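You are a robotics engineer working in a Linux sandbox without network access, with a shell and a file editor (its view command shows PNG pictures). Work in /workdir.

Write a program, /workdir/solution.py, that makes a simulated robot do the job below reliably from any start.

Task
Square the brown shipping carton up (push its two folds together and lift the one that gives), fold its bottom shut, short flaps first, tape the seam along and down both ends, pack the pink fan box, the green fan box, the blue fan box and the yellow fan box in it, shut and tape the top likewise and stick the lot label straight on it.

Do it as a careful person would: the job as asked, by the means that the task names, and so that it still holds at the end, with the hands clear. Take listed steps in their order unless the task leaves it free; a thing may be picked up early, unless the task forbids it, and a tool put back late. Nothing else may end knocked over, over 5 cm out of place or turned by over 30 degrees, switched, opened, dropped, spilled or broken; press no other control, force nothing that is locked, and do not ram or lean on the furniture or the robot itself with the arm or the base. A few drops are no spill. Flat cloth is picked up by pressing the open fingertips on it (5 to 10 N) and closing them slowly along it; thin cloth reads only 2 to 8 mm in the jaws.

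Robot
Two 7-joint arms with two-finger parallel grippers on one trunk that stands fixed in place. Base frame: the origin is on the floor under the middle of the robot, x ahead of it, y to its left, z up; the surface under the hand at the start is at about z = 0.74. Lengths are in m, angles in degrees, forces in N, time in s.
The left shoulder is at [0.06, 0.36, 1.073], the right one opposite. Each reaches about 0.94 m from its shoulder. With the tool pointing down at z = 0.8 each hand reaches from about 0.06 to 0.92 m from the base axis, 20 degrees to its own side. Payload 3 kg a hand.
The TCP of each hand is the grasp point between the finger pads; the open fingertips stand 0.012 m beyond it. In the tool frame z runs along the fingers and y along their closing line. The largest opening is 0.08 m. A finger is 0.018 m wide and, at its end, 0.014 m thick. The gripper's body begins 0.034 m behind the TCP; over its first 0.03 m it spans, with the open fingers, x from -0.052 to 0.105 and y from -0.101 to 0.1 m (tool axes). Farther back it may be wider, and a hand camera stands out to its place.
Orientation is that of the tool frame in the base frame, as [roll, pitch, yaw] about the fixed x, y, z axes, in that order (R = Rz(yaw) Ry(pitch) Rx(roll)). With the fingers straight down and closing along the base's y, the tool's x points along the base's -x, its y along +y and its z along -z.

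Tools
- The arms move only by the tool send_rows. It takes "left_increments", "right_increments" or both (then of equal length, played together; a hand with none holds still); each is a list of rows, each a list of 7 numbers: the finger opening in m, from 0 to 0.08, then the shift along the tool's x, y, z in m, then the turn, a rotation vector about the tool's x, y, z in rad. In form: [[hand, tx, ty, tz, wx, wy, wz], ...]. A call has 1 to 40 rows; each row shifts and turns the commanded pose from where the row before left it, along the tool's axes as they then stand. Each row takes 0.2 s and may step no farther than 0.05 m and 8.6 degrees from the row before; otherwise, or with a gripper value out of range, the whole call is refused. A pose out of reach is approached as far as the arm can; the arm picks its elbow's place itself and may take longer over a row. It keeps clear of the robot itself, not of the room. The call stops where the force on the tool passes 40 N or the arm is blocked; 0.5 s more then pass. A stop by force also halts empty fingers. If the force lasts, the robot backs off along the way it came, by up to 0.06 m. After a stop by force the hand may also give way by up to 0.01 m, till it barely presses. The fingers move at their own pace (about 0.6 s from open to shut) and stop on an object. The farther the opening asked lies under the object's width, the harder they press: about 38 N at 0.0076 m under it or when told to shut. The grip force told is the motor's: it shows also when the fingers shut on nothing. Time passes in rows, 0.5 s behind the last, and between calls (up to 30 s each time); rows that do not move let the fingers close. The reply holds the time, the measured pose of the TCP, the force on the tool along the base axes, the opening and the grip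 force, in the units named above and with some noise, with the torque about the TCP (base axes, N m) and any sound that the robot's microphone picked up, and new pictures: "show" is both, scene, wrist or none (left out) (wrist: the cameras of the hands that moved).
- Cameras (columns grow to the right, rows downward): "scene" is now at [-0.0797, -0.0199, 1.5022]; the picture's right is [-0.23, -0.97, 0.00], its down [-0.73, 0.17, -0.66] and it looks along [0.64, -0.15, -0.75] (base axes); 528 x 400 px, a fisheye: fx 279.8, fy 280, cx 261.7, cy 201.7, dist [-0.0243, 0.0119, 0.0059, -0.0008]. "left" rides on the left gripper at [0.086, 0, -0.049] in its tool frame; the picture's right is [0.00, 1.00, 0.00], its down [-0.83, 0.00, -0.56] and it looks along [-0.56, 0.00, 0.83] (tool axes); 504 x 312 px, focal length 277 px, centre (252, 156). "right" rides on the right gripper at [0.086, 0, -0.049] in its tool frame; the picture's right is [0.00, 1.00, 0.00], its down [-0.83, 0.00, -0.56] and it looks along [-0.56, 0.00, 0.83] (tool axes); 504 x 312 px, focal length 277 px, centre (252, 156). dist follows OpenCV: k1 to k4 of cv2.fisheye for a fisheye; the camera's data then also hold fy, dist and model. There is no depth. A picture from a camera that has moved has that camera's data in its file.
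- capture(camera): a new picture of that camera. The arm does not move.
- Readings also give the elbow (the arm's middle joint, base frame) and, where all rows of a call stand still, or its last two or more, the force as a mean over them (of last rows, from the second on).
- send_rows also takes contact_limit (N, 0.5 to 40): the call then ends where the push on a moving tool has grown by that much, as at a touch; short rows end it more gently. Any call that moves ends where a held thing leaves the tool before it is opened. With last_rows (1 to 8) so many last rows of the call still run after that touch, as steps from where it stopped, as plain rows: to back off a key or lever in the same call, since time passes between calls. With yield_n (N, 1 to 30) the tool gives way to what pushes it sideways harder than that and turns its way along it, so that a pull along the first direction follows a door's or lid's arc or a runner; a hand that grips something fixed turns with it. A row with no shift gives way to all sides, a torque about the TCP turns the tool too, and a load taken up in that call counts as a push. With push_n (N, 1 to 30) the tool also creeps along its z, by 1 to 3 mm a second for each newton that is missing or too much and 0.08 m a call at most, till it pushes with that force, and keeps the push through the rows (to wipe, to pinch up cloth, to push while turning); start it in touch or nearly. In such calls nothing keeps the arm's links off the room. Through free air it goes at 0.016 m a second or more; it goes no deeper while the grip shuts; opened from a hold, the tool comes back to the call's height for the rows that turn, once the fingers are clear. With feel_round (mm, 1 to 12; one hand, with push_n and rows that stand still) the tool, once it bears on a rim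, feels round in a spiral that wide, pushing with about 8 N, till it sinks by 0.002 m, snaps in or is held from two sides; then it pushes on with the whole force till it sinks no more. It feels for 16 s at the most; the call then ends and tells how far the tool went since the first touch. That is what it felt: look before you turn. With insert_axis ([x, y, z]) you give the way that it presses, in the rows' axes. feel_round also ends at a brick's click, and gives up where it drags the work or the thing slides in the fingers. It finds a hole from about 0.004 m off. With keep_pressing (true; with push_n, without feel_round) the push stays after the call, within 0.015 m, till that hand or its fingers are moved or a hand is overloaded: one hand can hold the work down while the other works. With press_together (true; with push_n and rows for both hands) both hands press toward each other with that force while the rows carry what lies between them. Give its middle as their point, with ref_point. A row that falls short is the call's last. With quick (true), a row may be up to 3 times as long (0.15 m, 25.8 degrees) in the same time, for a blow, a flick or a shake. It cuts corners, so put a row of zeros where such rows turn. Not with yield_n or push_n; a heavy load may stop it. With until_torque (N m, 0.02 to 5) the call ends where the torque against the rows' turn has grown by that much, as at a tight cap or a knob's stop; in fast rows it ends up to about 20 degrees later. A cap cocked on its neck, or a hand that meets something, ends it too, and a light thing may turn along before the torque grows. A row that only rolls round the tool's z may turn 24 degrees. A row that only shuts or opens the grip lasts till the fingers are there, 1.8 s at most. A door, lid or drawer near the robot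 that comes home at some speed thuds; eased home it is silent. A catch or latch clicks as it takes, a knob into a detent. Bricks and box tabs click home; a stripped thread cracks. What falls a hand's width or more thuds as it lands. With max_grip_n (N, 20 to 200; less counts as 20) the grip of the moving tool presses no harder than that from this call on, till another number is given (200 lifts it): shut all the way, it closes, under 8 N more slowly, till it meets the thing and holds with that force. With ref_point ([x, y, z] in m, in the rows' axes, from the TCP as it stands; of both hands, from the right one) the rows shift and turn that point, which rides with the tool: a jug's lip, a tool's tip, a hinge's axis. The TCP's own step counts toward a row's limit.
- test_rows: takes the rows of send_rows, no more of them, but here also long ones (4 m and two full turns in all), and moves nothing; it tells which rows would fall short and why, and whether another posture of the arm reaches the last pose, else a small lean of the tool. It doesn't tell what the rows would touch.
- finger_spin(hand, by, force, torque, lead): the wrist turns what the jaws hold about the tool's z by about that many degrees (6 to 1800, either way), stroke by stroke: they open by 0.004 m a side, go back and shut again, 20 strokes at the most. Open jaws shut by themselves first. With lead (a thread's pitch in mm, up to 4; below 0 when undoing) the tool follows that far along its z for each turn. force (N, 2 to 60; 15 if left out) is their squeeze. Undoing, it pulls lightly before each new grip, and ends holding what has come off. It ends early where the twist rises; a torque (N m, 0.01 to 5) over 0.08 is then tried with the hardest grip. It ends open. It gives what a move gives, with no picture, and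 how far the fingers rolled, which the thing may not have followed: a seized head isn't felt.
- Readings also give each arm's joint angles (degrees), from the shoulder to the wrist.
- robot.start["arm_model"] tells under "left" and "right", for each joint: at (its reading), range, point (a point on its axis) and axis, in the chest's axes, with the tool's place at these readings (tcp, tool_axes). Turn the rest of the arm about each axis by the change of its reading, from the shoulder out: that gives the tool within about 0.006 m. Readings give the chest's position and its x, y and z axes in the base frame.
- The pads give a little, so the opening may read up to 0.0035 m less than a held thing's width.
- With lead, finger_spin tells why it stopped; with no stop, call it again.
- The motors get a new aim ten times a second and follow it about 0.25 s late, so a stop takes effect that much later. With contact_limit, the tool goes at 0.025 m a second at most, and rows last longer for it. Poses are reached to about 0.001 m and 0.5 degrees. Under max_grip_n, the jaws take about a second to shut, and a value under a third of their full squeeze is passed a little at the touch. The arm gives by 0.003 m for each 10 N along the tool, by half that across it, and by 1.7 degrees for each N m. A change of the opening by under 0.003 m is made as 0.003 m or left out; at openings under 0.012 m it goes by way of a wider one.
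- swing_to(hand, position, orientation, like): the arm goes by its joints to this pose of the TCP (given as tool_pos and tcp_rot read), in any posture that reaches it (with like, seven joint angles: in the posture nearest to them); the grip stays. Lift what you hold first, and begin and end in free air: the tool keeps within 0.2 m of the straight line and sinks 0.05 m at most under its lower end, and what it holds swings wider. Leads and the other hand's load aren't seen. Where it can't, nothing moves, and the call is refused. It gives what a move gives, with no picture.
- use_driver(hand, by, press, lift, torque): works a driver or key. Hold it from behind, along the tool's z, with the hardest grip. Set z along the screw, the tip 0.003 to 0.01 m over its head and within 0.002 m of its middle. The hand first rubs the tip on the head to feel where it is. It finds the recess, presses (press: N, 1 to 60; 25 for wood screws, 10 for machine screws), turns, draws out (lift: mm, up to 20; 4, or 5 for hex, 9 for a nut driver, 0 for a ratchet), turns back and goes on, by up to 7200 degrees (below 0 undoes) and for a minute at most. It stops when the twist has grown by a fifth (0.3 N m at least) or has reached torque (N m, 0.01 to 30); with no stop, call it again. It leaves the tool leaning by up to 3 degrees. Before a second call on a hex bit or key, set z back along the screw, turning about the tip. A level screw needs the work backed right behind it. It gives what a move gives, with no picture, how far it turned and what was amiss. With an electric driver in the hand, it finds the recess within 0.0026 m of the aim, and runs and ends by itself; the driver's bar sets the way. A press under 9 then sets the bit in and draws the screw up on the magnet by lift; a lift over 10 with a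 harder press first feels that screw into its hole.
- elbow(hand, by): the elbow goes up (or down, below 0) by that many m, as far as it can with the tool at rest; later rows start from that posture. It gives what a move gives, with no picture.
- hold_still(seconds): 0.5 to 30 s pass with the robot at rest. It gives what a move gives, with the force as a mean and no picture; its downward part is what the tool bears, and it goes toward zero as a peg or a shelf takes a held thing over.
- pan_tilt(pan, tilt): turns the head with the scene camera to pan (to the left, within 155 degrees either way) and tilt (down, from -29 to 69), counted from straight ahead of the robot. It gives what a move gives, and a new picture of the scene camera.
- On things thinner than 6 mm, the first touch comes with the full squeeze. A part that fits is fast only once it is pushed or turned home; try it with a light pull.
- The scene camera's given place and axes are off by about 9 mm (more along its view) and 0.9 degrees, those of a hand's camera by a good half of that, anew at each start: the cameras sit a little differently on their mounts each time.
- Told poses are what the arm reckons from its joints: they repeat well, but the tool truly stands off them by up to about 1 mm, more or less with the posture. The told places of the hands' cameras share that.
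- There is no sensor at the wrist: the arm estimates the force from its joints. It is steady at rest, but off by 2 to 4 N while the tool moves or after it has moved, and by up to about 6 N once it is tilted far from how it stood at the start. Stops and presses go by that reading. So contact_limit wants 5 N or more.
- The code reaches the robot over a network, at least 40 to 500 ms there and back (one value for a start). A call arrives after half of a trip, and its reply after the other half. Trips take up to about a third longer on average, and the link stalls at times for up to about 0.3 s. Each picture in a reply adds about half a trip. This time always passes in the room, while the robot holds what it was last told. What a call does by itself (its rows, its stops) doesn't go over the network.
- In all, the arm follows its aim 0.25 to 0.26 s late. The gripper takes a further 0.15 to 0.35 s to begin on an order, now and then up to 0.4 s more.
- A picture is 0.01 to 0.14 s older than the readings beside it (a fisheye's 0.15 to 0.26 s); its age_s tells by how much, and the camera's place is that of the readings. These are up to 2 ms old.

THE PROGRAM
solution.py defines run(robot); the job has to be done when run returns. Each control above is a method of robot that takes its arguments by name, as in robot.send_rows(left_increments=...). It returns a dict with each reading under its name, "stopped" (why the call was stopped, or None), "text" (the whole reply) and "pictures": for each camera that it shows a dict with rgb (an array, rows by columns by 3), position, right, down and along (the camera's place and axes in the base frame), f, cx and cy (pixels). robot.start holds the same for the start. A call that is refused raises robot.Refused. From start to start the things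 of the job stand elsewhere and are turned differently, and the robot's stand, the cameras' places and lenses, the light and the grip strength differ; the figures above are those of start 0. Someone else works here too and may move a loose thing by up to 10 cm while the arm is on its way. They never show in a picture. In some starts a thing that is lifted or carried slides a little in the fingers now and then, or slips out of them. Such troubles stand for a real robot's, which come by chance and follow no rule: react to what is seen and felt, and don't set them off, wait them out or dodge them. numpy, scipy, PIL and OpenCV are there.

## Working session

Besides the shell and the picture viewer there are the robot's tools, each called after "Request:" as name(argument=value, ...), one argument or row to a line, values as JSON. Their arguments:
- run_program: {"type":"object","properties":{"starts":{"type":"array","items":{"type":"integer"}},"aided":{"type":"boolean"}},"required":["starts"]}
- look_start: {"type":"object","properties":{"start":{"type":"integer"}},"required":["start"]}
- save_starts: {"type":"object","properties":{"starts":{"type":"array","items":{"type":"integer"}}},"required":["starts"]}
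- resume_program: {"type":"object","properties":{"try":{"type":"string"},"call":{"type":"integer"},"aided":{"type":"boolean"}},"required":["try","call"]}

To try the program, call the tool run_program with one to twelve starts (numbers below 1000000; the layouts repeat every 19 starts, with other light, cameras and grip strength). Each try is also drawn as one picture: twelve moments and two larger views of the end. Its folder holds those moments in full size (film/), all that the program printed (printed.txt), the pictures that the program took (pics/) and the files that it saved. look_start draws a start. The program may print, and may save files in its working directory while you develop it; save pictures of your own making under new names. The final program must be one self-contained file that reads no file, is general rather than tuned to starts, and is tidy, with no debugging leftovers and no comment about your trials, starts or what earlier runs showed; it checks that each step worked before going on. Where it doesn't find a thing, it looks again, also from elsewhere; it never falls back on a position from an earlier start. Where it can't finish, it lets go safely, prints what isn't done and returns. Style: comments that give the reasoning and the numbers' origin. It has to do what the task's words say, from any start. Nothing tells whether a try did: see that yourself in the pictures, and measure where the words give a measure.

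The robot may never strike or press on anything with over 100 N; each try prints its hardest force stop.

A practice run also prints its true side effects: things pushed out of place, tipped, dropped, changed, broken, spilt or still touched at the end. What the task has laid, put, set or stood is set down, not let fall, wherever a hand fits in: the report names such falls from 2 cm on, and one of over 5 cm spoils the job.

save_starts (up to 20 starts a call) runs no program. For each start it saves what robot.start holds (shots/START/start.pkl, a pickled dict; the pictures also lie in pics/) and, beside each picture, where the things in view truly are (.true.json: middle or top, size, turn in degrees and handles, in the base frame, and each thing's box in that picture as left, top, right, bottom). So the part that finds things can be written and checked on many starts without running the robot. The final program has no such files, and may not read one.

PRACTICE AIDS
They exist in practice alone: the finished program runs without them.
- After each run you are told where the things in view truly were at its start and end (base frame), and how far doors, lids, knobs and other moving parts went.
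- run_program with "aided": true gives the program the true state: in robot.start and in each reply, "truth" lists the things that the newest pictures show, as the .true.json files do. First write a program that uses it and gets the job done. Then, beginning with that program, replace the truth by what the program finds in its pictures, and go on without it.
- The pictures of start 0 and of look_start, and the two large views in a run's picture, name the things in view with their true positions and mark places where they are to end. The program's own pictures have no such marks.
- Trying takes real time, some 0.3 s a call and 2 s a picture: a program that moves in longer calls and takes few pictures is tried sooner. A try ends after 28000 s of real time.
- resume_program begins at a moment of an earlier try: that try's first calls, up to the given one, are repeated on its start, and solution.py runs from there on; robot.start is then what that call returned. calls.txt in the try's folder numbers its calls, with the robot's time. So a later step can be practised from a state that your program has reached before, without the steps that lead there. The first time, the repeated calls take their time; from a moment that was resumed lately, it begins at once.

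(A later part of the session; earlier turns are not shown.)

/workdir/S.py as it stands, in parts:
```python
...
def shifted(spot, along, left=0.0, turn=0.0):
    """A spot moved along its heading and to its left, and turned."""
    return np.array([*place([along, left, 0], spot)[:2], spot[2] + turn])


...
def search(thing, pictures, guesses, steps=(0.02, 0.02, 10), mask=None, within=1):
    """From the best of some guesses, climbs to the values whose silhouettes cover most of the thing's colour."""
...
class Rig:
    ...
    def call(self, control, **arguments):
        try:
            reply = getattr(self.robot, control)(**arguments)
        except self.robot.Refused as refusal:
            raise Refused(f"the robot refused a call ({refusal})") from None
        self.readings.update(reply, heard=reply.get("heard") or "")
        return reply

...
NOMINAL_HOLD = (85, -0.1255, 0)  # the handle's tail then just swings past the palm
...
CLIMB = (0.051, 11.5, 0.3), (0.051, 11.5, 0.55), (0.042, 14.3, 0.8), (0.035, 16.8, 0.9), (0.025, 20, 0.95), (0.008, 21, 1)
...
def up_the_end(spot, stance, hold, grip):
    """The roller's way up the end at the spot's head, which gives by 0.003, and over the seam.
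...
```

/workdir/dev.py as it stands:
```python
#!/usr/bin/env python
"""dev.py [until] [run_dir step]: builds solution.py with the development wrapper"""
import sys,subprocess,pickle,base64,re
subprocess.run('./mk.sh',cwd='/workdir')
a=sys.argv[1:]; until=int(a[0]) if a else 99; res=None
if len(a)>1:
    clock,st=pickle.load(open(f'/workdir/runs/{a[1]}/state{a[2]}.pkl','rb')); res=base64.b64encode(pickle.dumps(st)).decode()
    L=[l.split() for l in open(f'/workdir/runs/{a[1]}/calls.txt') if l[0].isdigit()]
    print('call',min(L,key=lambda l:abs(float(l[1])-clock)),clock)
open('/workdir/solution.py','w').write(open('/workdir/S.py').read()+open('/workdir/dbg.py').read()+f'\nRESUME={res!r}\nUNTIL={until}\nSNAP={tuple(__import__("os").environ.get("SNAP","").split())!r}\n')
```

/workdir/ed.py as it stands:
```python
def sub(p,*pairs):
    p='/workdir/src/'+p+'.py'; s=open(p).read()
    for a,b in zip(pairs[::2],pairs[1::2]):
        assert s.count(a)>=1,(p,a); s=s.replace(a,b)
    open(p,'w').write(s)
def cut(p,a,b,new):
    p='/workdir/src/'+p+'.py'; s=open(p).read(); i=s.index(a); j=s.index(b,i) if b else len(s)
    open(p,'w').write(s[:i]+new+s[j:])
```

```bash
cd /workdir; cat > lint.py <<'EOF'
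"""undefined / unused globals, call arity of plain functions and of self.methods"""
import ast, builtins, sys, dis, inspect, importlib.util, types, re
src=open('/workdir/S.py').read(); tree=ast.parse(src)
spec=importlib.util.spec_from_file_location('S','/workdir/S.py'); S=importlib.util.module_from_spec(spec); spec.loader.exec_module(S)
used=set()
def walk(code):
    for i in dis.get_instructions(code):
        if i.opname in('LOAD_GLOBAL','LOAD_NAME'):
            used.add(i.argval)
            if not hasattr(S,i.argval) and not hasattr(builtins,i.argval) and i.opname=='LOAD_GLOBAL': print('UNDEFINED',i.argval,'in',code.co_name)
    for c in code.co_consts:
        if isinstance(c,types.CodeType): walk(c)
walk(compile(src,'S','exec'))
for n in vars(S):
    if not n.startswith('__') and n not in used and n!='run': print('unused',n)
for cls in (S.Job,S.Rig,S.Picture):
    for n in vars(cls):
        if not n.startswith('__') and not re.search(r'\.'+n+r'\b',src): print('unused method',n)
def check(call,f,skip):
    if any(isinstance(a,ast.Starred) for a in call.args) or any(k.arg is None for k in call.keywords): return
    try: inspect.signature(f).bind(*[0]*(len(call.args)+skip),**{k.arg:0 for k in call.keywords})
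    except TypeError as e: print('ARITY',call.lineno,f.__name__,e)
for top in tree.body:
    local={n.name for n in ast.walk(top) if isinstance(n,ast.FunctionDef) and n is not top}|{n.id for n in ast.walk(top) if isinstance(n,ast.Name) and isinstance(n.ctx,ast.Store)}|{n.arg for n in ast.walk(top) if isinstance(n,ast.arg)}
    for c in ast.walk(top):
        if not isinstance(c,ast.Call): continue
        if isinstance(c.func,ast.Name) and inspect.isfunction(getattr(S,c.func.id,None)) and c.func.id not in local: check(c,getattr(S,c.func.id),0)
        if isinstance(c.func,ast.Attribute) and isinstance(c.func.value,ast.Name) and c.func.value.id=='self' and isinstance(top,ast.ClassDef):
            f=getattr(getattr(S,top.name),c.func.attr,None)
            if inspect.isfunction(f): check(c,f,1)
            elif top.name=='Job' and f is None and c.func.attr!='put_back': print('NO METHOD',c.lineno,c.func.attr)
EOF
python lint.py; cat src/f_plan.py | sed -n 1,130p
```

```text
UNDEFINED on_end in work_uses


# ---------------------------------------------------------------- planning where to work
# A `block` (spot, low corner, high corner) is something to keep clear of. A trial gives a score: 1 or more is at ease,
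# 0 or less is impossible.

ROOM, MARGIN = 0.012, 8  # distance from things and from a joint's limit that count as at ease


def feeder_blocks(label):
    return [(label, (-0.028, -0.062, TABLE), (0.087, 0.062, LABEL_Z)), (label, (*-LABEL_HALF, 0.808), (*LABEL_HALF, LABEL_Z))]


def leaflet_blocks(leaflet):
    return [(leaflet, (0.026 * i, -0.21, TABLE), (0.2, 0.21, TABLE + 0.053 * (i + 1))) for i in range(5)]


def gun_blocks(gun):
    return [(gun, (-0.153, -0.028, TABLE), (0, -0.004, 0.785)), (gun, (-0.02, -0.045, TABLE), (0.092, 0.066, 0.798)),
            (gun, (0.06, -0.064, TABLE), (0.156, 0.02, 0.798))]


def box_block(box):
    return box, (*-BOX_HALF[:2], TABLE), (*BOX_HALF[:2], TABLE + 2 * BOX_HALF[2])


def carton_block(spot, stance, top=None):
    if stance is None:
        return spot, (-FLAT_HALF_LENGTH, -FLAT_HALF_WIDTH, TABLE), (FLAT_HALF_LENGTH, FLAT_HALF_WIDTH, TABLE + 0.013)
    half_width = HALF_WALL + FLAP if stance.on_wall else HALF_WIDTH
    top = top or stance.height + (HALF_WIDTH if stance.on_wall else HALF_WALL + FLAP)
    return spot, (-HALF_LENGTH, -half_width, TABLE), (HALF_LENGTH, half_width, top)


def gap(spheres, blocks):
    least = 1.0
    for spot, low, high in blocks:
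        local = (spheres[:, :3] - [spot[0], spot[1], 0]) @ rot(Z, spot[2])
        beyond = np.maximum(low - local, local - high)
        least = min(least, (np.linalg.norm(np.maximum(beyond, 0), axis=1) + np.minimum(beyond.max(1), 0) - spheres[:, 3]).min())
    return least


def rims(quads):
    """Points along the edges of quads, as spheres without size."""
    points = quads[:, :, None] + (np.roll(quads, -1, 1) - quads)[:, :, None] * np.arange(8)[:, None] / 8
    return np.pad(points.reshape(-1, 3), ((0, 0), (0, 1)))


def filled(use):
    """The spheres that a use of space fills, and the ease of reaching it. A use is (hand, pose) or spheres."""
    if isinstance(use, np.ndarray):
        return use, 1
    hand, pose = use
    joints, margin = posture(hand, pose.position, pose.R)
    spheres = hand_spheres(pose.position, pose.R, 0.08 if pose.opening is None else pose.opening)
    return spheres if joints is None else np.concatenate([spheres, arm_spheres(hand, joints)]), margin / MARGIN


def trials(uses, blocks, room=ROOM):
    for use in uses:
        spheres, ease = filled(use)
        yield min(ease, gap(spheres, blocks) / room)


class NoRoom(Trouble):
    """No candidate passes its trials."""


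def best_of(candidates, tried, what, least=0.0):
    """The first candidate that is at ease in all its trials, or else the one whose worst trial is best."""
    best, best_score = None, least
    for candidate in candidates:
        score = 1
        for trial in tried(candidate):
            score = min(score, trial)
            if score <= best_score:
                break
        else:
            best, best_score = candidate, score
            if score == 1:
                break
    if best is None:
        raise NoRoom(f"there is no room for {what}")
    return best


def depth_on(table, point):
    """How far a point lies inside the table's front and left edges."""
    ahead, left, _ = (np.append(point[:2], 0) - axes(table)[0]) @ rot(Z, table[2])
    return min(ahead, -left)


def turn_uses(turn, start, goal, tilt):
    first, last = turn_grips(turn, start, goal)
    for hand, side in SIDE.items():
        for half in (0.118, 0.145):
            yield hand, at_end(side, last, goal[2], 0, half, tilt)
            yield hand, at_end(side, first, start[2], -90, half)
        yield hand, at_end(side, np.append(last[:2], CLEAR_Z), goal[2], 0, 0.19)
        yield hand, at_end(side, np.append(first[:2], CLEAR_Z), start[2], -90, 0.19)
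    for stance, spot in ((turn.before, start), (turn.after, goal)):
        yield rims(made_up(stance, spot).quads())


def work_uses(work):
    """The outermost poses of all that is done at the work spot, but for the label."""
    for side in (-1, 1):
        yield "left", inside(work, 0.783, side * 0.027, roll=side * 13, opening=0.066)
        yield "left", inside(work, 0.88, side * 0.014, roll=side * 13, opening=0.066)
    yield "left", inside(work, 1.0, 0)
    for turn, following in zip(TURNS[::-1], TURNS[-2::-1]):
        yield from turn_uses(turn, landing(following, work), landing(turn, work), turn.tilt)
    for hand, side in SIDE.items():
        yield hand, at_corner(side, work, 0.024, -0.008, 0.023, -43, 0.02)
        yield hand, at_corner(side, work, 0.024, 0.004, 0.045, -7, 0.064, True)
        yield hand, at_corner(side, work, -0.015, 0.05, 0.023, -25)
        yield hand, on_short_flap(side, work, -0.02, 0.17)
        for stance in LEVELS:
            yield hand, on_long_flap(side, work, stance, 0, off=0.02).moved(Z * 0.1)
            yield hand, on_long_flap(side, work, stance, 84, 0.047)
    for stance in LEVELS:
        for pose in (holding(work, stance, -0.014, -0.075), holding(work, stance, -0.014, 0.06), standing_by(work, stance)):
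            yield "left", pose
        for pose in gun_approach(work, stance, NOMINAL_HOLD) + gun_turning(work, stance, NOMINAL_HOLD):
            yield "right", pose
        yield "right", rolling(work, stance, NOMINAL_HOLD, -0.114, ON_SEAM, -55)
        for spot, key in itertools.product((work, shifted(work, 0, 0, 180)), (CLIMB[0], CLIMB[-1])):
            yield "right", on_end(spot, stance, NOMINAL_HOLD, *key)
```

```bash
cd /workdir; cat src/e_poses.py
```

```text
# ---------------------------------------------------------------- the hands' poses for each piece of work
# In these, `side` is +1 for the left hand or end and -1 for the right one. A finger's edge is 0.009 from its middle.

EDGE = 0.009
CLEAR_Z = 1.1  # hands swing about above the leaflet and the carton's tallest stance, both about 1.01
PARK = {"left": Pose(np.array([0.40, 0.40, 1.14]), down(-50)), "right": Pose(np.array([0.36, -0.58, 1.16]), down(40))}


def gaze(target, yaw, distance, lean=0):
    """Turns the hand's camera, which looks 34 degrees off the fingers, on a point."""
    R = down(yaw, lean)
    return Pose(target - distance * leaning(heading(yaw), 34 + lean) - R @ [0.086, 0, -0.049], R, 0.08)


def watching(side, spot, height=0.87):
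    """Sees the carton, top and end wall, from beyond one end, and leaves the head its view."""
    return gaze(np.append(spot[:2], height), spot[2] + 90 + 90 * side, 0.42, 8)


def dragging(start, goal, share, height, offset=(0, 0)):
    """Both hands' shut fingers on a carton that is dragged, about a point off its middle; they are abreast half way.

    The left hand leans for more reach, and the right one turns its thin side to it.
    """
    middle = axes(shifted(start + (goal - start) * share, *offset), height)[0]
    across = 80 + (goal[2] - start[2]) * (share - 0.5)
    left, right = (middle + side * 0.09 * heading(across) for side in (1, -1))
    away = heading(bearing(left - SHOULDER["left"]))
    return {"left": tip_at(left, frame(leaning(away, 20), away), 0.0, -EDGE), "right": tip_at(right, down(across), 0.0)}


def at_fold(side, spot, along, height, lean, flank):
    """A point of the fingers' flank (x, z in the tool's frame) at a fold of the carton; the hand leans to the left."""
    middle, e, f = axes(spot, height)
    R = frame(leaning(-e, lean), side * e)
    return Pose(middle + e * along - f * 0.015 - R @ [flank[0], 0, flank[1]], R, 0.04)


END_WALL, RAISED = 0.17, 72  # up to this angle of the end walls the left fingertips have room at the lower fold


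def lower_wall(angle):
    """How far along the flat carton's e the lower wall's middle lies once the end walls stand at an angle."""
    return 0.0815 - END_WALL * (1 - cosd(min(angle, RAISED)))


def leaning_over(spot, angle, radius=0.1695):
    """The right hand on the tube's upper right edge, with the end walls at an angle; `spot` is the flat carton's.

    The fingers just touch at a radius of 0.1745 round the lower right edge; less presses the tube onto the table.
    """
    along = lower_wall(RAISED) - 0.12 - radius * cosd(angle - 4)
    return at_fold(-1, spot, along, TABLE + BOARD + radius * sind(angle - 4), 30, (0, 0))


def raising(side, spot, angle, squeeze, up=0.0):
    """The right fold goes straight up while the left hand follows the other; beyond RAISED it goes over to the left.

    From 40 degrees on the hands lean: the left one stays clear of its wall, the right one comes to rest on its edge.
    Past 81 degrees the left hand backs off, but still keeps the tube from sliding away.
    """
    lean = min(30, max(0, angle - 40))
    if side > 0:
        along = lower_wall(angle) + 0.1225 + 0.0014 * max(0, angle - 81)
        # Leaning fingertips that rub on the table dig in, so they rise by 0.002 once the wall gives them a hold.
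        height = np.interp(angle, (20, 40), (0.7415, 0.7435)) + 2 * EDGE * sind(0.8 * lean)
        pose = at_fold(1, spot, along, height, 0.8 * lean, (-EDGE, 0.012))
    elif angle <= RAISED:
        pose = at_fold(-1, spot, -0.2055, max(0.7535, 0.7475 + END_WALL * sind(angle)), lean, (-EDGE, 0))
    else:
        pose = leaning_over(spot, angle, np.interp(angle, (82, 102), (0.179, 0.1695)))  # pressed sooner, the fold jams
    return pose.moved(Z * up - side * squeeze * heading(spot[2]))


def at_end(side, point, azimuth, roll, half, tilt=6):
    """Fingertips against an end wall, `half` from the middle. Rolling from -90 to 0 turns the near side up.

    The left hand lags by 15 degrees, which lifts the far end of its body over the label feeder.
    """
    e = heading(azimuth)
    up = rot(e, roll - 15 * (side > 0)) @ Z
    tilt *= cosd(roll)
    R = frame(-side * e * cosd(tilt) - up * sind(tilt), up)
    return tip_at(point + side * e * half + up * EDGE, R, 0.02, EDGE)


class Turn(NamedTuple):
    """A quarter turn: the grip (towards the robot, up) from the carton's middle, and how far beyond the work spot it lands."""
    before: Stance
    after: Stance
    grip: tuple
    beyond: float
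    tilt: float  # the hands rise to this as they set the carton down, to keep the wrists off the table's things


TURNS = (Turn(TUBE, BOTTOM_UP, (0.02, 0.061), 0, 6), Turn(BOTTOM_UP, ON_SIDE, (0.02, 0.0235), 0.043, 6),
         Turn(ON_SIDE, UPRIGHT, (0.028, 0.058), 0, 25))
TURN_Z = 1.02  # the carton's far corner swings 0.22 under the grip


def landing(turn, work):
    return np.append(work[:2] + axes(work)[2][:2] * turn.beyond, work[2])


def turn_grips(turn, start, goal):
    near, up = turn.grip
    return (axes(start, turn.before.height + up)[0] - axes(start)[2] * near,
            axes(goal, turn.after.height + near + 0.0005)[0] + axes(goal)[2] * up)


# Heights of the short flaps' hinges, of the long flaps' hinges and of the shut flaps' face.
LEVELS = {BOTTOM_UP: (0.923, 0.927, 0.929), UPRIGHT: (0.841, 0.843, 0.845)}
HINGE_ALONG, HINGE_ACROSS = 0.122, 0.087


def inside(spot, z, along, across=0.027, roll=0, opening=None):
    """Fingers down, closing along the seam. At 0.027 across, camera and body just fit between the long flaps."""
    middle, e, f = axes(spot, z)
    return Pose(middle + e * along + f * across, frame(leaning(e, roll), -f), opening)


def on_short_flap(side, spot, inward, height):
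    """The back of the inner finger, 0.054 from the TCP, inside and above a short bottom flap's hinge."""
    return inside(spot, LEVELS[BOTTOM_UP][0] + height + 0.012, side * (HINGE_ALONG - inward + 0.054), opening=0.08)


def at_corner(side, spot, inward, height, across, roll, opening=0.08, far=False):
    """From beyond an end, one finger on the short top flap (the near one, or the far one's pad), one by the far flap."""
    middle, e, f = axes(spot, LEVELS[UPRIGHT][0] + height)
    up = rot(e, roll) @ Z
    R = frame(-side * e * cosd(20) - up * sind(20), up)
    finger = (opening / 2 if far else -opening / 2 - 0.014) * np.sign(R[:, 1] @ f)
    return tip_at(middle + side * e * (HINGE_ALONG - inward) + f * across, R, opening, -EDGE, finger)


def on_long_flap(side, spot, stance, angle, radius=0.062, off=0.0):
    """Fingertips on a long flap that stands at an angle: the left hand has the near one, the right hand the far one.

    Each hand keeps to its own side, for the arms to pass, and they lean apart as their fingertips come together.
    """
    middle, e, f = axes(spot, LEVELS[stance][1])
    inward = side * f
    normal = Z * sind(angle) - inward * cosd(angle)
    tip = middle + side * e * 0.025 - inward * HINGE_ACROSS + (inward * sind(angle) + Z * cosd(angle)) * radius
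    R = rot(normal, 15 * cosd(angle)) @ frame(leaning(inward, min(25, 5 + angle / 3)), -inward)
    return tip_at(tip + normal * (0.002 + off), R, 0.06, -EDGE if angle < 65 else EDGE)


def holding(spot, stance, height, along, yaw=60):
    """The left hand astride the seam, a finger on each long flap, leaning out of the gun's way."""
    middle, e, _ = axes(spot, LEVELS[stance][2] + height)
    away = -heading(spot[2] + yaw)
    return tip_at(middle + e * along, frame(leaning(away, 40), away), 0.08, -EDGE)


def standing_by(spot, stance):
    """Where the left hand waits while the gun passes. It leans in line with its arm, for an unmistakable posture."""
    middle, e, f = axes(spot, LEVELS[stance][2] + 0.06)
    point = middle + e * 0.02 - f * 0.18
    away = heading(bearing(point - SHOULDER["left"]))
    return tip_at(point, frame(leaning(away, 28), away), 0.08, -EDGE)


# The jaws hold the gun's handle; a `hold` is the gun's pitch in them and the TCP's x and z in the gun's frame.
NOMINAL_HOLD = (85, -0.1255, 0)  # the handle's tail then just swings past the palm
NOSE, ROLLER, ROLLER_RADIUS = np.array([0.1535, -0.017, -0.029]), np.array([0.1415, -0.0505, 0]), 0.012
# The tape sticks under 4 N, but the handle pries the jaws open at 0.032 N m per N of grip. Going up an end, the gun's
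# weight helps, the more the farther it leans over the carton; going down, it would hinder. So each end gets a strip that
# starts low on it. CLIMB has the roller's depths, the leans at which the gun's side plate clears the edge, and shares of
# the angle by which the hand turns against the gun. That keeps growing, as pried jaws press only while they open.
CLIMB = (0.051, 11.5, 0.3), (0.051, 11.5, 0.55), (0.042, 14.3, 0.8), (0.035, 16.8, 0.9), (0.025, 20, 0.95), (0.008, 21, 1)
STEEP = -70  # the gun's pitch at the corner
ON_SEAM = ROLLER_RADIUS - 0.004  # the flaps give by about this much


def gun_holding(hold):
    return Pose(np.array([hold[1], -0.017, hold[2]]), rot(Y, -hold[0]) @ down(0), 0.0)


def pivoting(spot, hold, pitch):
    """The hand on the handle while the gun, nose on the table, is pitched up and turns in the loose jaws.

    Part of the turn comes from leaning the hand, which saves reach; but the more the gun then leans, the more it droops.
    """
    def hand(pitch, share):
        lean, lever = max(0, pitch - 15) * share, gun_holding(hold).position - NOSE
        return Pose(place(rot(Y, pitch - lean) @ lever + NOSE + Z * GUN_Z, spot), down(spot[2], lean), 0.0)

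    shares = np.arange(0.2, 0.55, 0.05)
    return hand(pitch, next((s for s in shares if posture("right", *hand(hold[0], s).moved(Z * 0.06)[:2])[1] >= 4), shares[-1]))


def rolling(spot, stance, hold, along, height, pitch, push=0):
    """The gun's roller at a place by the seam, pressing down with `push`. At a pitch of 0 its nose points along e."""
    middle, e, f = axes(spot, LEVELS[stance][2] + height)
    gun, hand = rot(f, pitch) @ np.column_stack([e, Z, f]), gun_holding(hold)
    lever = gun @ (ROLLER - hand.position)
    # Measured give in m per N: the arm's and the card's, and the wrist's across the long lever of the gun.
    soft = np.cross(f, unit(lever))
    return Pose(middle + e * along - lever - push * (0.0007 * Z + 0.0029 * soft * soft[2]), gun @ hand.R, 0.0)


def gun_approach(spot, stance, hold):
    """From the right, over the raised flaps, to beside the left end.

    It starts nearer the robot, to stay in reach, and ends farther from it, to let the left hand in.
    """
    way = (-0.27, 0.04, -55, 0.1), (-0.15, 0.08, -55, 0.06), (0, 0.08, -55, 0), (0.17, 0.075, -60, 0), (0.19, 0, -72, -0.035)
    return [rolling(spot, stance, hold, *key).moved(-nearer * axes(spot)[2]) for *key, nearer in way]


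def gun_turning(spot, stance, hold):
    """The gun hangs beyond the right end and turns half round, the way that the wrist's last joint allows."""
    return [rolling(shifted(spot, -0.2, 0, turn), stance, hold, 0, 0.06, -85) for turn in (0, 90, 180)]


def up_the_end(spot, stance, hold, grip):
    """The roller's way up the end at the spot's head, which gives by 0.003, and over the seam.

    4 N take 3 degrees of the wrist's give, and a grip of 22 N has to be pried by 12 degrees more. At the top the push is
    eased and the roller lifted, since pried jaws would leave it behind the edge.
    """
    gun, most = partial(rolling, spot, stance, hold), np.interp(grip, (22, 36), (17, 9))
    path = []
    for depth, lean, share in (*CLIMB, (*CLIMB[-1][:2], 0)):
        pose = gun(HALF_LENGTH + ROLLER_RADIUS - 0.003, -depth, lean - 90)
        path.append(pose._replace(R=rot(axes(spot)[2], -most * share) @ pose.R))
    return [*path, gun(0.137, 0.012, STEEP), gun(0.128, 0.026, STEEP), gun(0.11, 0.026, STEEP)]


# The held gun is shown to the left camera above the work, where both arms reach well. The camera looks along the
# side plate, which then hides nothing.
SHOWING = {"left": gaze(np.array([0.36, -0.31, 1.19]), -105, 0.3, 21),
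           "right": rolling((0.36, -0.2, 90), BOTTOM_UP, NOMINAL_HOLD, -0.06, 0.11, -55)}

# A `grip` on a fan box: camera at its tail (0) or head (180), TCP beyond its middle, lean, TCP's height.
PACKING_GRIPS = [(flip, 0.018, 0, 0.771) for flip in (0, 180)]
OTHER_GRIPS = [(flip, offset, lean, z) for lean in (0, 12, -12, 24, -24) for z in (0.771, 0.776)
               for offset in (0.016, -0.016, 0.034, -0.034) for flip in (0, 180)]


def on_box(spot, grip):
    flip, offset, lean, z = grip
    return Pose(np.append(spot[:2], z) + heading(spot[2] + flip) * offset, down(spot[2] + flip, lean), 0.066)


def box_holding(values):
    """The hand in a box's frame: the TCP beyond its middle, the TCP's height, and how far the box has tilted."""
    return on_box((0, 0, 0), (0, values[0], values[2], values[1]))


def with_label(tip, direction, slope, opening):
    """Fingers along a direction and sloping down, one above and one below the label; the camera is on their right."""
    return tip_at(tip, frame(leaning(direction, 90 - slope), np.cross(direction, Z)), opening)


def peeling(label, pulled, opening=0.0):
    """Pinches the label 0.015 in from its loose end and peels it at 50 degrees; `pulled` is below 0 on the way in."""
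    middle, u, _ = axes(label, LABEL_Z + 0.006)
    way = u if pulled < 0 else u * (1 - cosd(50)) + Z * sind(50)
    return with_label(middle - u * (LABEL_HALF[0] - 0.015) + way * pulled, u, 36 + min(6, max(0, pulled * 400)), opening)


LABEL_ACROSS = 0.043  # the middle of the far top flap, where the leaflet shows the label


def laying(spot, along, height, opening=0.0):
    middle, e, f = axes(spot, LEVELS[UPRIGHT][2] + height)
    return with_label(middle + f * LABEL_ACROSS + e * along, -e, 55, opening)


def dabbing(spot, along, height):
    middle, e, f = axes(spot, LEVELS[UPRIGHT][2] + height)
    return tip_at(middle + f * LABEL_ACROSS + e * along, frame(leaning(e, 25), -e), 0.03, EDGE)
```

```bash
cd /workdir; cat > e101.py <<'EOF'
from ed import *
sub('f_plan', '''        for spot, key in itertools.product((work, shifted(work, 0, 0, 180)), (CLIMB[0], CLIMB[-1])):
            yield "right", on_end(spot, stance, NOMINAL_HOLD, *key)''', '''        for turn in (0, 180):
            for pose in up_the_end(shifted(work, 0, 0, turn), stance, NOMINAL_HOLD, 30)[1::4]:
                yield "right", pose''')
EOF
python e101.py; cat mk.sh; echo 'python /workdir/lint.py' >> mk.sh; ./dev.py; sed -n 130,270p src/f_plan.py; cat k30.py | head -40
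```

```text
#!/bin/bash
cd /workdir; cat src/[a-z]_*.py > S.py
                yield "right", pose


def nose_use(work):
    """The gun's nose and roll where the top strips begin."""
    middle, e, _ = axes(work, LEVELS[UPRIGHT][2] - CLIMB[0][0])
    return np.array([(*(middle + side * e * out + Z * up), radius) for side in (1, -1)
                     for out, up, radius in ((0.17, 0.02, 0.04), (0.22, 0.1, 0.056))])


def flat_rims(spot):
    return rims(place(FLAT_CARTON[[5, 17]], spot))


def squaring_uses(spot, work):
    yield flat_rims(spot)
    for (hand, side), key in itertools.product(SIDE.items(), ((RAISED, 0.002), (0, -0.008))):
        yield hand, raising(side, spot, *key)
    yield "right", leaning_over(spot, 135)
    tube = shifted(spot, lower_wall(RAISED))
    yield from turn_uses(TURNS[0], tube, work, TURNS[0].tilt)
    yield rims(made_up(TUBE, shifted(tube, 0.075), skew=-45).quads())


def spots_near(spot, table, depths, lefts, headings, per_degree):
    """Spots at some depths on the table, the nearest to a wished one first."""
    spots = [np.array([table[0] + depth - (y - table[1]) * math.tan(math.radians(table[2])), y, angle])
             for depth in depths for y in lefts for angle in headings]
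    return sorted(spots, key=lambda other: np.linalg.norm((other - spot) * [1, 1, per_degree]))


def plan_work(table, label, blocks):
    """Where the carton is folded, packed and taped. Turned a little to the right, both arms reach round it best."""
    def tried(work):
        yield (depth_on(table, work) - 0.089) / 0.02
        yield gap(nose_use(work), feeder_blocks(label)) / ROOM
        yield from trials(work_uses(work), blocks)

    spots = spots_near((0.52, -0.2, 70), table, np.arange(0.11, 0.22, 0.02), np.arange(-0.26, -0.03, 0.02), range(65, 91, 5), 0.005)
    return best_of(spots, tried, "the work")


def drag_uses(start, goal, top, offset=(0, 0)):
    return [use for share in (0, 1, 0.5) for use in dragging(start, goal, share, top, offset).items()]


def plan_press(start, goal, table, blocks):
    """The offset nearest to the flat carton's middle at which both hands reach it all the way."""
    def tried(offset):
        uses = drag_uses(start, goal, TABLE, offset)
        for _, pose in uses[:2]:
            yield ([FLAT_HALF_LENGTH, FLAT_HALF_WIDTH] - abs((pose.position - axes(start)[0]) @ rot(Z, start[2]))[:2]).min() / 0.035
        yield min(depth_on(table, pose.position) for _, pose in uses) / 0.03
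        yield from trials(uses, blocks)

    offsets = itertools.product(np.arange(-5, 6) * 0.025, np.arange(-4, 5) * 0.025)
    return best_of(sorted(offsets, key=np.linalg.norm), tried, "the hands on the flat carton")


def plan_drag(start, goal, table, blocks):
    """The spots through which the flat carton is dragged: straight, or by way of one where it has room to turn."""
    leeway = min(ROOM, gap(flat_rims(start), blocks) - 0.002)

    def tried(way):
        for a, b in zip(way, way[1:]):
            for share in np.linspace(0.1, 1, 10):
                yield (gap(flat_rims(a + (b - a) * share), blocks) - leeway) / 0.002 + 1
                yield min(depth_on(table, pose.position) for pose in dragging(a, b, share, TABLE).values()) / 0.03

    turning = [shifted((*start[:2], 0), x, y, start[2]) for x in np.arange(-0.16, 0.1, 0.02) for y in np.arange(-0.1, 0.11, 0.02)]
    turning.sort(key=lambda via: np.linalg.norm((via - start)[:2]) + np.linalg.norm((via - goal)[:2]))
    return best_of([[start, goal]] + [[start, via, goal] for via in turning], tried, "dragging the carton")


def plan_squaring(flat, work, table, blocks):
    """The spot nearest to the flat carton at which it can be squared up and then taken between the hands."""
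    def tried(spot):
        yield (depth_on(table, spot) - 0.08) / 0.02
        yield from trials(squaring_uses(spot, work), blocks)

    spots = spots_near(flat, table, np.arange(0.1, 0.26, 0.02), np.arange(-0.36, 0, 0.02), range(65, 101, 5), 0.002)
    return best_of([flat, *spots] if 65 <= flat[2] <= 100 else spots, tried, "squaring the carton")


def plan_labelling(carton, label, table, blocks):
    """The spot nearest to the shut carton at which it leaves the hand room to come at the label."""
    def tried(spot):
        yield (depth_on(table, spot) - 0.085) / 0.02
        yield gap(rims(made_up(UPRIGHT, spot, (90,) * 4).quads()), blocks) / ROOM
        if spot is not carton:
            yield from trials(drag_uses(carton, spot, LEVELS[UPRIGHT][2]), blocks)
        yield from trials([("left", peeling(label, pulled, 0.04)) for pulled in (-0.035, 0)], [carton_block(spot, UPRIGHT, 0.845)])
        yield from trials([("left", laying(spot, 0.042, 0.18)), ("left", laying(spot, 0.032, 0.035)),
                           ("left", laying(spot, 0.09, 0.04)), ("right", dabbing(spot, -0.052, 0))], blocks)

    spots = spots_near(carton, table, np.arange(0.105, 0.24, 0.02), np.arange(-0.44, 0.2, 0.02), [carton[2]], 0)
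    return best_of([carton, *spots], tried, "labelling the carton")


def grip_trials(box, grip, blocks):
    pose = on_box(box, grip)
    yield from trials([("left", pose), ("left", pose.raised(0.92))], blocks + [box_block(box)], 0.008)
    yield gap(rims(place(FAN_BOX, box) + Z * 0.05), blocks) / 0.002  # it may lie under the label


def plan_grip(box, grips, blocks):
    return best_of(grips, lambda grip: grip_trials(box, grip, blocks), "the fingers at a fan box", least=0.45)


def plan_slide(box, table, blocks):
    """For a box that the fingers cannot get round: a fingertip's pose on it, and a shift that brings it into the open."""
    leeway = min(0.004, gap(rims(place(FAN_BOX, box)), blocks) - 0.002)

    def tried(shift):
        for share in (1, 0.25, 0.5, 0.75):
            yield (gap(rims(place(FAN_BOX, box + shift * share)), blocks) - leeway) / 0.002 + 1
        yield min(depth_on(table, corner) for corner in place(FAN_BOX[4], box + shift)) / 0.02
        yield max(min(grip_trials(box + shift, grip, blocks)) for grip in OTHER_GRIPS[:8])

    shift = best_of([heading(a) * way for way in (0.03, 0.05, 0.07, 0.1) for a in range(0, 360, 20)], tried, "sliding a fan box")
    poses = [tip_at(np.append(box[:2], 0.775), down(yaw, lean), 0.0) for lean in (0, 15) for yaw in range(0, 360, 30)]
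    return best_of(poses, lambda pose: trials([("left", pose), ("left", pose.moved(shift))], blocks, 0.008), "a finger on a fan box"), shift


def plan_box_place(box, grip, taken, table, blocks):
    """A place for a box that is clear of the spheres `taken` and where it can be picked up for packing."""
    def tried(spot):
        yield min(depth_on(table, corner) for corner in place(FAN_BOX[4], spot)) / 0.02
        yield gap(taken, [box_block(spot)]) / 0.03
        yield gap(rims(place(FAN_BOX, spot)), blocks) / 0.045
        yield from grip_trials(spot, grip, blocks)
        yield from grip_trials(spot, PACKING_GRIPS[grip[0] // 180], blocks)

    spots = [np.array([x, y, angle + grip[0]]) for x in np.arange(0.36, 0.82, 0.03) for y in np.arange(-0.1, 0.5, 0.03)
             for angle in (0, 90, -90, 180)]
    spots.sort(key=lambda spot: np.linalg.norm((spot - box)[:2]) + 0.0005 * abs(wrap(spot[2] - box[2])))
    return best_of(spots, tried, "a box")
from k35 import *
class Fake(Job):
    def __init__(s,n):
        s.table,s.carton,s.gun,s.label,s.leaflet,s.boxes=layout(n); s.stance=None; s.flaps=OPEN; s.skew=0; s.out=[]
    def locate_boxes(s): pass
    def pick_box(s,c,choose): s.c=c; g=choose(s.boxes[c]); s.g=g; return g
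    def set_box_down(s,spot,grip): s.out.append(f'{s.c[0]}{grip[2] or ""}>{spot[0]:.2f},{spot[1]:.2f}'); s.boxes[s.c]=spot
    def slide_box(s,c):
        p,sh=plan_slide(s.boxes[c],s.table,s.blocks_around(c)); s.boxes[c]=s.boxes[c]+sh; s.out.append(f'slide {c[0]} {sh[:2].round(2)}')
    def drag(s,goal,top,o=(0,0)): s.out.append(f"drag{s.carton.round(2)}{(goal-s.carton).round(2)} o{np.round(o,3)} e{min(trials(drag_uses(s.carton,goal,top,o),s.fixed_blocks())):.1f} g{min(pair(*dragging(s.carton,goal,h,top,o).values()) for h in (0,.5,1)):.3f}"); s.carton=goal
    def lay_in(s,c,*a): s.out.append('['+c[0]+']')
    def packed(s): return BOX_COLOURS
    def measure(s): pass
for n in (map(int,sys.argv[1:]) if sys.argv[1:] else range(19)):
    j=Fake(n); t=time.time()
    try:
        j.make_room(); j.stance=UPRIGHT; j.carton=j.work
        for c in BOX_COLOURS: j.pack(c)
    except Trouble as e: j.out.append('TROUBLE '+str(e))
    print(n,*j.out,round(time.time()-t))
```

```bash
cd /workdir; time python k30.py 2>&1 | cut -c1-260
```

```text
0 g>0.48,0.05 p>0.60,0.20 [p] [g] [b] y12>0.81,0.14 [y] 1
1 p>0.42,0.29 g>0.60,0.32 [p] [g] [b] [y] 2
2 g>0.69,0.32 p>0.54,0.11 drag[ 0.73 -0.34 91.05][-0.08  0.02 -1.05] o[0.05  0.075] e2.2 g0.045 [p] [g] [b] y>0.81,0.23 [y] 3
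3 slide g [0.01 0.07] p>0.39,0.17 [p] g>0.42,0.11 [g] [b] [y] 3
4 p>0.42,0.20 drag[ 0.53 -0.16 89.87][-0.01  0.02  0.13] o[0. 0.] e3.9 g0.043 [p] [g] [b] [y] 3
5 p>0.54,0.17 drag[ 0.66 -0.23 71.23][-0.01 -0.01  3.77] o[0. 0.] e3.8 g0.039 [p] [g] [b] [y] 2
6 p>0.81,0.32 drag[  0.71  -0.25 119.78][ -0.07   0.03 -24.78] o[0. 0.] e2.2 g0.029 [p] [g] [b] slide y [0.01 0.05] y>0.81,0.26 [y] 2
7 g>0.42,0.05 p>0.48,0.26 drag[ 0.57 -0.39 96.23][-0.05  0.05 -1.23] o[0.    0.025] e1.9 g0.053 [p] [g] [b] [y] 2
8 g>0.48,0.05 p>0.66,0.20 drag[  0.65  -0.38 104.9 ][-0.06  0.06 -9.9 ] o[0.05 0.  ] e1.4 g0.041 [p] [g] [b] slide y [0.01 0.03] y>0.81,0.11 [y] 2
9 g>0.45,0.35 p>0.75,0.38 drag[ 0.56 -0.2  90.01][-0.01  0.02 -5.01] o[0. 0.] e4.0 g0.041 [p] [g] [b] [y] 4
10 g>0.45,0.11 p>0.66,0.26 [p] [g] [b] [y] 2
11 p>0.48,0.38 drag[  0.6   -0.23 107.57][ -0.06   0.05 -22.57] o[0. 0.] e1.6 g0.032 [p] [g] [b] [y] 3
12 g>0.78,0.23 drag[  0.5   -0.31 107.12][ 0.01  0.01 -7.12] o[0. 0.] e3.2 g0.050 [p] [g] [b] [y] 2
13 g>0.42,0.35 p>0.42,0.14 drag[ 0.6  -0.24 95.01][-0.07  0.04 -5.01] o[0. 0.] e3.7 g0.043 [p] [g] [b] slide y [0.07 0.  ] [y] 4
14 p>0.78,0.38 drag[ 0.61 -0.2  91.31][-0.03  0.   -1.31] o[0. 0.] e4.0 g0.042 [p] [g] [b] [y] 2
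15 g>0.51,0.05 p>0.69,0.08 drag[ 0.59 -0.34 98.2 ][ -0.02   0.04 -13.2 ] o[0. 0.] e3.4 g0.042 [p] [g] [b] y>0.81,0.17 [y] 2
16 b12>0.57,0.26 g>0.42,0.35 p>0.75,0.29 drag[  0.54  -0.16 176.  ][ -0.04   0.05 -30.  ] o[0.1 0. ] e2.7 g0.029 drag[  0.5   -0.11 146.  ][ -0.04   0.05 -30.  ] o[0.025 0.025] e1.4 g0.028 drag[  0.46  -0.07 116.  ][ -0.02   0.03 -16.  ] o[0. 0.] e1.8 g0.032 [
17 p>0.48,0.29 drag[ 0.64 -0.31 92.66][-0.06  0.03  2.34] o[0. 0.] e1.4 g0.045 [p] [g] [b] y-24>0.81,0.17 [y] 2
18 p>0.72,0.20 drag[  0.69  -0.27 118.96][ -0.03   0.03 -28.96] o[0. 0.] e2.2 g0.028 [p] [g] [b] [y] 2
real	0m47.951s
user	0m44.712s
sys	0m2.777s
```

Request:
run_program(
  starts=[21,35,26,32],
  aided=true,
)

```text
start 21: the program ran to its end; ended at 1039 s after 486 calls; force stops 0; side effects: none; picture: runs/101_start21/film.png
truly, at the start (base frame, m): brown shipping carton middle [0.7, -0.261, 0.742], turned -89.0 degrees; pink fan box middle [0.568, -0.053, 0.759], turned 172.0 degrees; brown shipping carton inside top [0.655, -0.262, 0.828], turned -89.0 degrees; green fan box middle [0.562, 0.035, 0.759], turned -10.0 degrees; blue fan box middle [0.627, 0.206, 0.759], turned -40.0 degrees; yellow fan box middle [0.84, 0.186, 0.759], turned -49.0 degrees; lot label middle [0.775, 0.002, 0.815], turned -65.0 degrees; label feeder middle [0.799, 0.013, 0.777], turned -65.0 degrees; brown shipping carton back bottom flap middle [0.61, -0.433, 0.752], turned to 0.0 degrees (shut 90.0, open 0.0); brown shipping carton front bottom flap middle [0.606, -0.263, 0.742], turned to 0.0 degrees (shut 90.0, open 0.0); brown shipping carton left bottom flap middle [0.609, -0.228, 0.749], turned to 0.0 degrees (shut 90.0, open 0.0); brown shipping carton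 back wall middle [0.704, -0.431, 0.752], turned to 178.0 degrees (shut 90.0, open 0.0); brown shipping carton left wall middle [0.699, -0.226, 0.749], turned to 2.0 degrees (shut 90.0, open 0.0); brown shipping carton back top flap middle [0.798, -0.429, 0.752], turned to 0.0 degrees (shut 90.0, open 0.0); brown shipping carton front top flap middle [0.794, -0.259, 0.742], turned to 0.0 degrees (shut 90.0, open 0.0); brown shipping carton left top flap middle [0.789, -0.224, 0.749], turned to 0.0 degrees (shut 90.0, open 0.0)
truly, at the end (base frame, m): brown shipping carton middle [0.671, -0.149, 0.792], turned -95.0 degrees; green fan box middle [0.603, -0.05, 0.766], turned 179.0 degrees; blue fan box middle [0.625, 0.205, 0.759], turned -40.0 degrees; yellow fan box middle [0.84, 0.186, 0.759], turned -49.0 degrees; lot label middle [0.775, 0.002, 0.815], turned -65.0 degrees
truly, parts that move: brown shipping carton back bottom flap turns from 90 (shut) to 0 (open) degrees: 0 at the start, 0 to 90.4 on the way, 90.2 at the end; brown shipping carton front bottom flap turns from 90 (shut) to 0 (open) degrees: 0 at the start, 0 to 90.4 on the way, 90.2 at the end; brown shipping carton left bottom flap turns from 90 (shut) to 0 (open) degrees: 0 at the start, 0 to 152.2 on the way, 90 at the end; brown shipping carton back wall turns from 90 (shut) to 0 (open) degrees: 178 at the start, 46.2 to 178 on the way, 90.2 at the end; brown shipping carton left wall turns from 90 (shut) to 0 (open) degrees: 2 at the start, 2 to 133.8 on the way, 89.8 at the end; brown shipping carton back top flap turns from 90 (shut) to 0 (open) degrees: 0 at the start, -0.4 to 2.1 on the way, 1.4 at the end; brown shipping carton front top flap turns from 90 (shut) to 0 (open) degrees: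 0 at the start, -0.2 to 8.4 on the way, 1.1 at the end; brown shipping carton left top flap turns from 90 (shut) to 0 (open) degrees: 0 at the start, 0 to 0.3 on the way, 0.3 at the end
Trying again because a move ended early (left hand out of reach, approached as far as the arm can).
Trying again because a move ended early (left hand out of reach, approached as far as the arm can).
Trying again because a move ended early (left hand out of reach, approached as far as the arm can).
TROUBLE in 10 pack the blue fan box : a move ended early (left hand out of reach, approached as far as the arm can)

start 35: the program ran to its end; ended at 1036 s after 517 calls; force stops 1, the hardest at 40 N; side effects: none; picture: runs/101_start35/film.png
truly, at the start (base frame, m): pink fan box middle [0.431, 0.01, 0.759], turned -11.0 degrees; brown shipping carton inside top [0.451, -0.217, 0.828], turned -4.0 degrees; green fan box middle [0.467, 0.1, 0.759], turned 6.0 degrees; blue fan box middle [0.566, 0.188, 0.759], turned -166.0 degrees; yellow fan box middle [0.808, 0.133, 0.759], turned -78.0 degrees; lot label middle [0.616, 0.032, 0.815], turned -78.0 degrees; brown shipping carton left wall middle [0.419, -0.17, 0.749], turned to 2.0 degrees (shut 90.0, open 0.0); brown shipping carton front bottom flap middle [0.448, -0.266, 0.742], turned to 0.0 degrees (shut 90.0, open 0.0); brown shipping carton left bottom flap middle [0.413, -0.26, 0.749], turned to 0.0 degrees (shut 90.0, open 0.0); brown shipping carton back wall middle [0.624, -0.184, 0.752], turned to 178.0 degrees (shut 90.0, open 0.0); brown shipping carton back bottom flap middle [0.617, -0.278, 0.752], turned to 0.0 degrees (shut 90.0, open 0.0); brown shipping carton front top flap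 middle [0.461, -0.079, 0.742], turned to 0.0 degrees (shut 90.0, open 0.0); brown shipping carton left top flap middle [0.426, -0.08, 0.749], turned to 0.0 degrees (shut 90.0, open 0.0); brown shipping carton back top flap middle [0.63, -0.091, 0.752], turned to 0.0 degrees (shut 90.0, open 0.0); label feeder middle [0.642, 0.037, 0.777], turned -78.0 degrees; leaflet middle [0.839, -0.327, 0.873], turned -98.0 degrees
truly, at the end (base frame, m): brown shipping carton middle [0.285, -0.235, 0.872], turned -94.0 degrees; pink fan box middle [0.598, 0.319, 0.759], turned 0.0 degrees; brown shipping carton inside top [0.371, -0.241, 0.919], turned -94.0 degrees; green fan box middle [0.422, 0.259, 0.759], turned 0.0 degrees; blue fan box middle [0.566, 0.188, 0.759], turned -166.0 degrees; yellow fan box middle [0.808, 0.133, 0.759], turned -78.0 degrees; lot label middle [0.616, 0.032, 0.815], turned -78.0 degrees; brown shipping carton right bottom flap middle [0.367, -0.322, 0.92], turned to 91.3 degrees (shut 90.0, open 0.0); brown shipping carton right wall middle [0.364, -0.365, 0.874], turned to 87.7 degrees (shut 90.0, open 0.0); brown shipping carton back bottom flap middle [0.421, -0.25, 0.952], turned to 53.1 degrees (shut 90.0, open 0.0); brown shipping carton front bottom flap middle [0.31, -0.237, 0.957], turned to 38.6 degrees (shut 90.0, open 0.0); red tape gun middle [0.495, -0.551, 0.769], turned 9.0 degrees; brown shipping carton right top flap middle [0.366, -0.365, 0.784], turned to 0.7 degrees (shut 90.0, open 0.0); brown shipping carton back wall middle [0.458, -0.253, 0.877], turned to 92.3 degrees (shut 90.0, open 0.0)
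truly, parts that move: brown shipping carton left wall turns from 90 (shut) to 0 (open) degrees: 2 at the start, 2 to 134.7 on the way, 87.7 at the end; brown shipping carton front bottom flap turns from 90 (shut) to 0 (open) degrees: 0 at the start, 0 to 79.9 on the way, 38.6 at the end; brown shipping carton left bottom flap turns from 90 (shut) to 0 (open) degrees: 0 at the start, 0 to 150.5 on the way, 91 at the end; brown shipping carton back wall turns from 90 (shut) to 0 (open) degrees: 178 at the start, 45.3 to 178 on the way, 92.3 at the end; brown shipping carton back bottom flap turns from 90 (shut) to 0 (open) degrees: 0 at the start, 0 to 90.3 on the way, 53.1 at the end; brown shipping carton front top flap turns from 90 (shut) to 0 (open) degrees: 0 at the start, -3.9 to 9.2 on the way, 1.2 at the end; brown shipping carton left top flap turns from 90 (shut) to 0 (open) degrees: 0 at the start, 0 to 0.4 on the way, 0.4 at the end; brown shipping carton back top flap turns from 90 (shut) to 0 (open) degrees: 0 at the start, 0 to 0.9 on the way, 0.9 at the end
Trying again because a move ended early (stopped in row 7 (right hand): the force on the tool passed its limit at 40 N (the readings are from after the stop); the commanded pose is now the measured one).
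Trying again because the carton is not where it was.
Trying again because the left arm finds no way to [ 0.2  -0.22  1.1 ].
Trying again because the left arm finds no way to [ 0.19 -0.21  1.1 ].
TROUBLE in 5 tape the bottom : the left arm finds no way to [ 0.19 -0.21  1.1 ]

start 26: the program ran to its end; ended at 1498 s after 691 calls; force stops 0; side effects: none; picture: runs/101_start26/film.png
truly, at the start (base frame, m): pink fan box middle [0.53, -0.119, 0.759], turned 0.0 degrees; brown shipping carton inside top [0.517, -0.312, 0.828], turned -83.0 degrees; green fan box middle [0.544, 0.019, 0.759], turned -157.0 degrees; blue fan box middle [0.561, 0.169, 0.759], turned -159.0 degrees; yellow fan box middle [0.765, 0.082, 0.759], turned -47.0 degrees; lot label middle [0.745, -0.101, 0.815], turned -64.0 degrees; brown shipping carton left bottom flap middle [0.468, -0.282, 0.749], turned to 0.0 degrees (shut 90.0, open 0.0); brown shipping carton front bottom flap middle [0.469, -0.318, 0.742], turned to 0.0 degrees (shut 90.0, open 0.0); brown shipping carton back bottom flap middle [0.488, -0.486, 0.752], turned to 0.0 degrees (shut 90.0, open 0.0); brown shipping carton left wall middle [0.558, -0.272, 0.749], turned to 2.0 degrees (shut 90.0, open 0.0); brown shipping carton back wall middle [0.582, -0.476, 0.752], turned to 178.0 degrees (shut 90.0, open 0.0); brown shipping carton left top flap middle [0.647, -0.261, 0.749], turned to 0.0 degrees (shut 90.0, open 0.0); brown shipping carton front top flap middle [0.655, -0.296, 0.742], turned to 0.0 degrees (shut 90.0, open 0.0); label feeder middle [0.768, -0.089, 0.777], turned -64.0 degrees; brown shipping carton back top flap middle [0.675, -0.465, 0.752], turned to 0.0 degrees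 (shut 90.0, open 0.0)
truly, at the end (base frame, m): brown shipping carton middle [0.572, -0.367, 0.792], turned -110.0 degrees; lot label middle [0.745, -0.101, 0.815], turned -64.0 degrees; brown shipping carton right top flap middle [0.462, -0.412, 0.839], turned to 90.0 degrees (shut 90.0, open 0.0); brown shipping carton right wall middle [0.448, -0.453, 0.792], turned to 89.0 degrees (shut 90.0, open 0.0); brown shipping carton back top flap middle [0.449, -0.325, 0.843], turned to 90.2 degrees (shut 90.0, open 0.0); brown shipping carton front top flap middle [0.531, -0.352, 0.843], turned to 90.2 degrees (shut 90.0, open 0.0)
truly, parts that move: brown shipping carton left bottom flap turns from 90 (shut) to 0 (open) degrees: 0 at the start, 0 to 150.3 on the way, 89.8 at the end; brown shipping carton front bottom flap turns from 90 (shut) to 0 (open) degrees: 0 at the start, 0 to 90.3 on the way, 90.1 at the end; brown shipping carton back bottom flap turns from 90 (shut) to 0 (open) degrees: 0 at the start, 0 to 90.3 on the way, 90 at the end; brown shipping carton left wall turns from 90 (shut) to 0 (open) degrees: 2 at the start, 2 to 134.3 on the way, 89 at the end; brown shipping carton back wall turns from 90 (shut) to 0 (open) degrees: 178 at the start, 45.7 to 178 on the way, 91 at the end; brown shipping carton left top flap turns from 90 (shut) to 0 (open) degrees: 0 at the start, 0 to 94.8 on the way, 90 at the end; brown shipping carton front top flap turns from 90 (shut) to 0 (open) degrees: 0 at the start, 0 to 90.3 on the way, 90.2 at the end; brown shipping carton back top flap turns from 90 (shut) to 0 (open) degrees: 0 at the start, 0 to 90.3 on the way, 90.2 at the end
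Trying again because a move ended early (stopped in row 4 (left hand): the force on the tool changed by as much as was asked; the commanded pose now lies on the row's line, as far along as the tool got).
Trying again because a move ended early (stopped in row 6 (left hand): the force on the tool changed by as much as was asked; the commanded pose now lies on the row's line, as far along as the tool got).
Trying again because a move ended early (stopped in row 7 (left hand): the force on the tool changed by as much as was asked; the commanded pose now lies on the row's line, as far along as the tool got).
TROUBLE in 15 stick the label on : a move ended early (stopped in row 7 (left hand): the force on the tool changed by as much as was asked; the commanded pose now lies on the row's line, as far along as the tool got)

start 32: the program ran to its end; ended at 1388 s after 609 calls; force stops 0; side effects: none; picture: runs/101_start32/film.png
truly, at the start (base frame, m): brown shipping carton middle [0.595, -0.17, 0.742], turned -85.0 degrees; pink fan box middle [0.485, 0.046, 0.759], turned 6.0 degrees; brown shipping carton inside top [0.55, -0.174, 0.828], turned -85.0 degrees; green fan box middle [0.468, 0.143, 0.759], turned -6.0 degrees; blue fan box middle [0.524, 0.286, 0.759], turned -111.0 degrees; yellow fan box middle [0.699, 0.214, 0.759], turned 10.0 degrees; lot label middle [0.683, 0.089, 0.815], turned -79.0 degrees; brown shipping carton left bottom flap middle [0.502, -0.142, 0.749], turned to 0.0 degrees (shut 90.0, open 0.0); brown shipping carton front bottom flap middle [0.501, -0.178, 0.742], turned to 0.0 degrees (shut 90.0, open 0.0); brown shipping carton left wall middle [0.592, -0.135, 0.749], turned to 2.0 degrees (shut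 90.0, open 0.0); label feeder middle [0.708, 0.094, 0.777], turned -79.0 degrees; brown shipping carton left top flap middle [0.682, -0.127, 0.749], turned to 0.0 degrees (shut 90.0, open 0.0); brown shipping carton back bottom flap middle [0.516, -0.347, 0.752], turned to 0.0 degrees (shut 90.0, open 0.0); brown shipping carton front top flap middle [0.688, -0.162, 0.742], turned to 0.0 degrees (shut 90.0, open 0.0); brown shipping carton back wall middle [0.609, -0.339, 0.752], turned to 178.0 degrees (shut 90.0, open 0.0); brown shipping carton back top flap middle [0.703, -0.331, 0.752], turned to 0.0 degrees (shut 90.0, open 0.0)
truly, at the end (base frame, m): brown shipping carton middle [0.588, -0.193, 0.792], turned -96.0 degrees; lot label middle [0.543, -0.194, 0.845], turned 174.0 degrees
truly, parts that move: brown shipping carton left bottom flap turns from 90 (shut) to 0 (open) degrees: 0 at the start, 0 to 150.9 on the way, 89.8 at the end; brown shipping carton front bottom flap turns from 90 (shut) to 0 (open) degrees: 0 at the start, 0 to 90.4 on the way, 90.1 at the end; brown shipping carton left wall turns from 90 (shut) to 0 (open) degrees: 2 at the start, 2 to 134.5 on the way, 89.3 at the end; brown shipping carton left top flap turns from 90 (shut) to 0 (open) degrees: 0 at the start, 0 to 94.9 on the way, 89.9 at the end; brown shipping carton back bottom flap turns from 90 (shut) to 0 (open) degrees: 0 at the start, 0 to 90.4 on the way, 90.1 at the end; brown shipping carton front top flap turns from 90 (shut) to 0 (open) degrees: 0 at the start, -0.1 to 90.3 on the way, 90.2 at the end; brown shipping carton back wall turns from 90 (shut) to 0 (open) degrees: 178 at the start, 45.5 to 178 on the way, 90.7 at the end; brown shipping carton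 back top flap turns from 90 (shut) to 0 (open) degrees: 0 at the start, 0 to 90.3 on the way, 90.2 at the end
all steps done 1387.6
```

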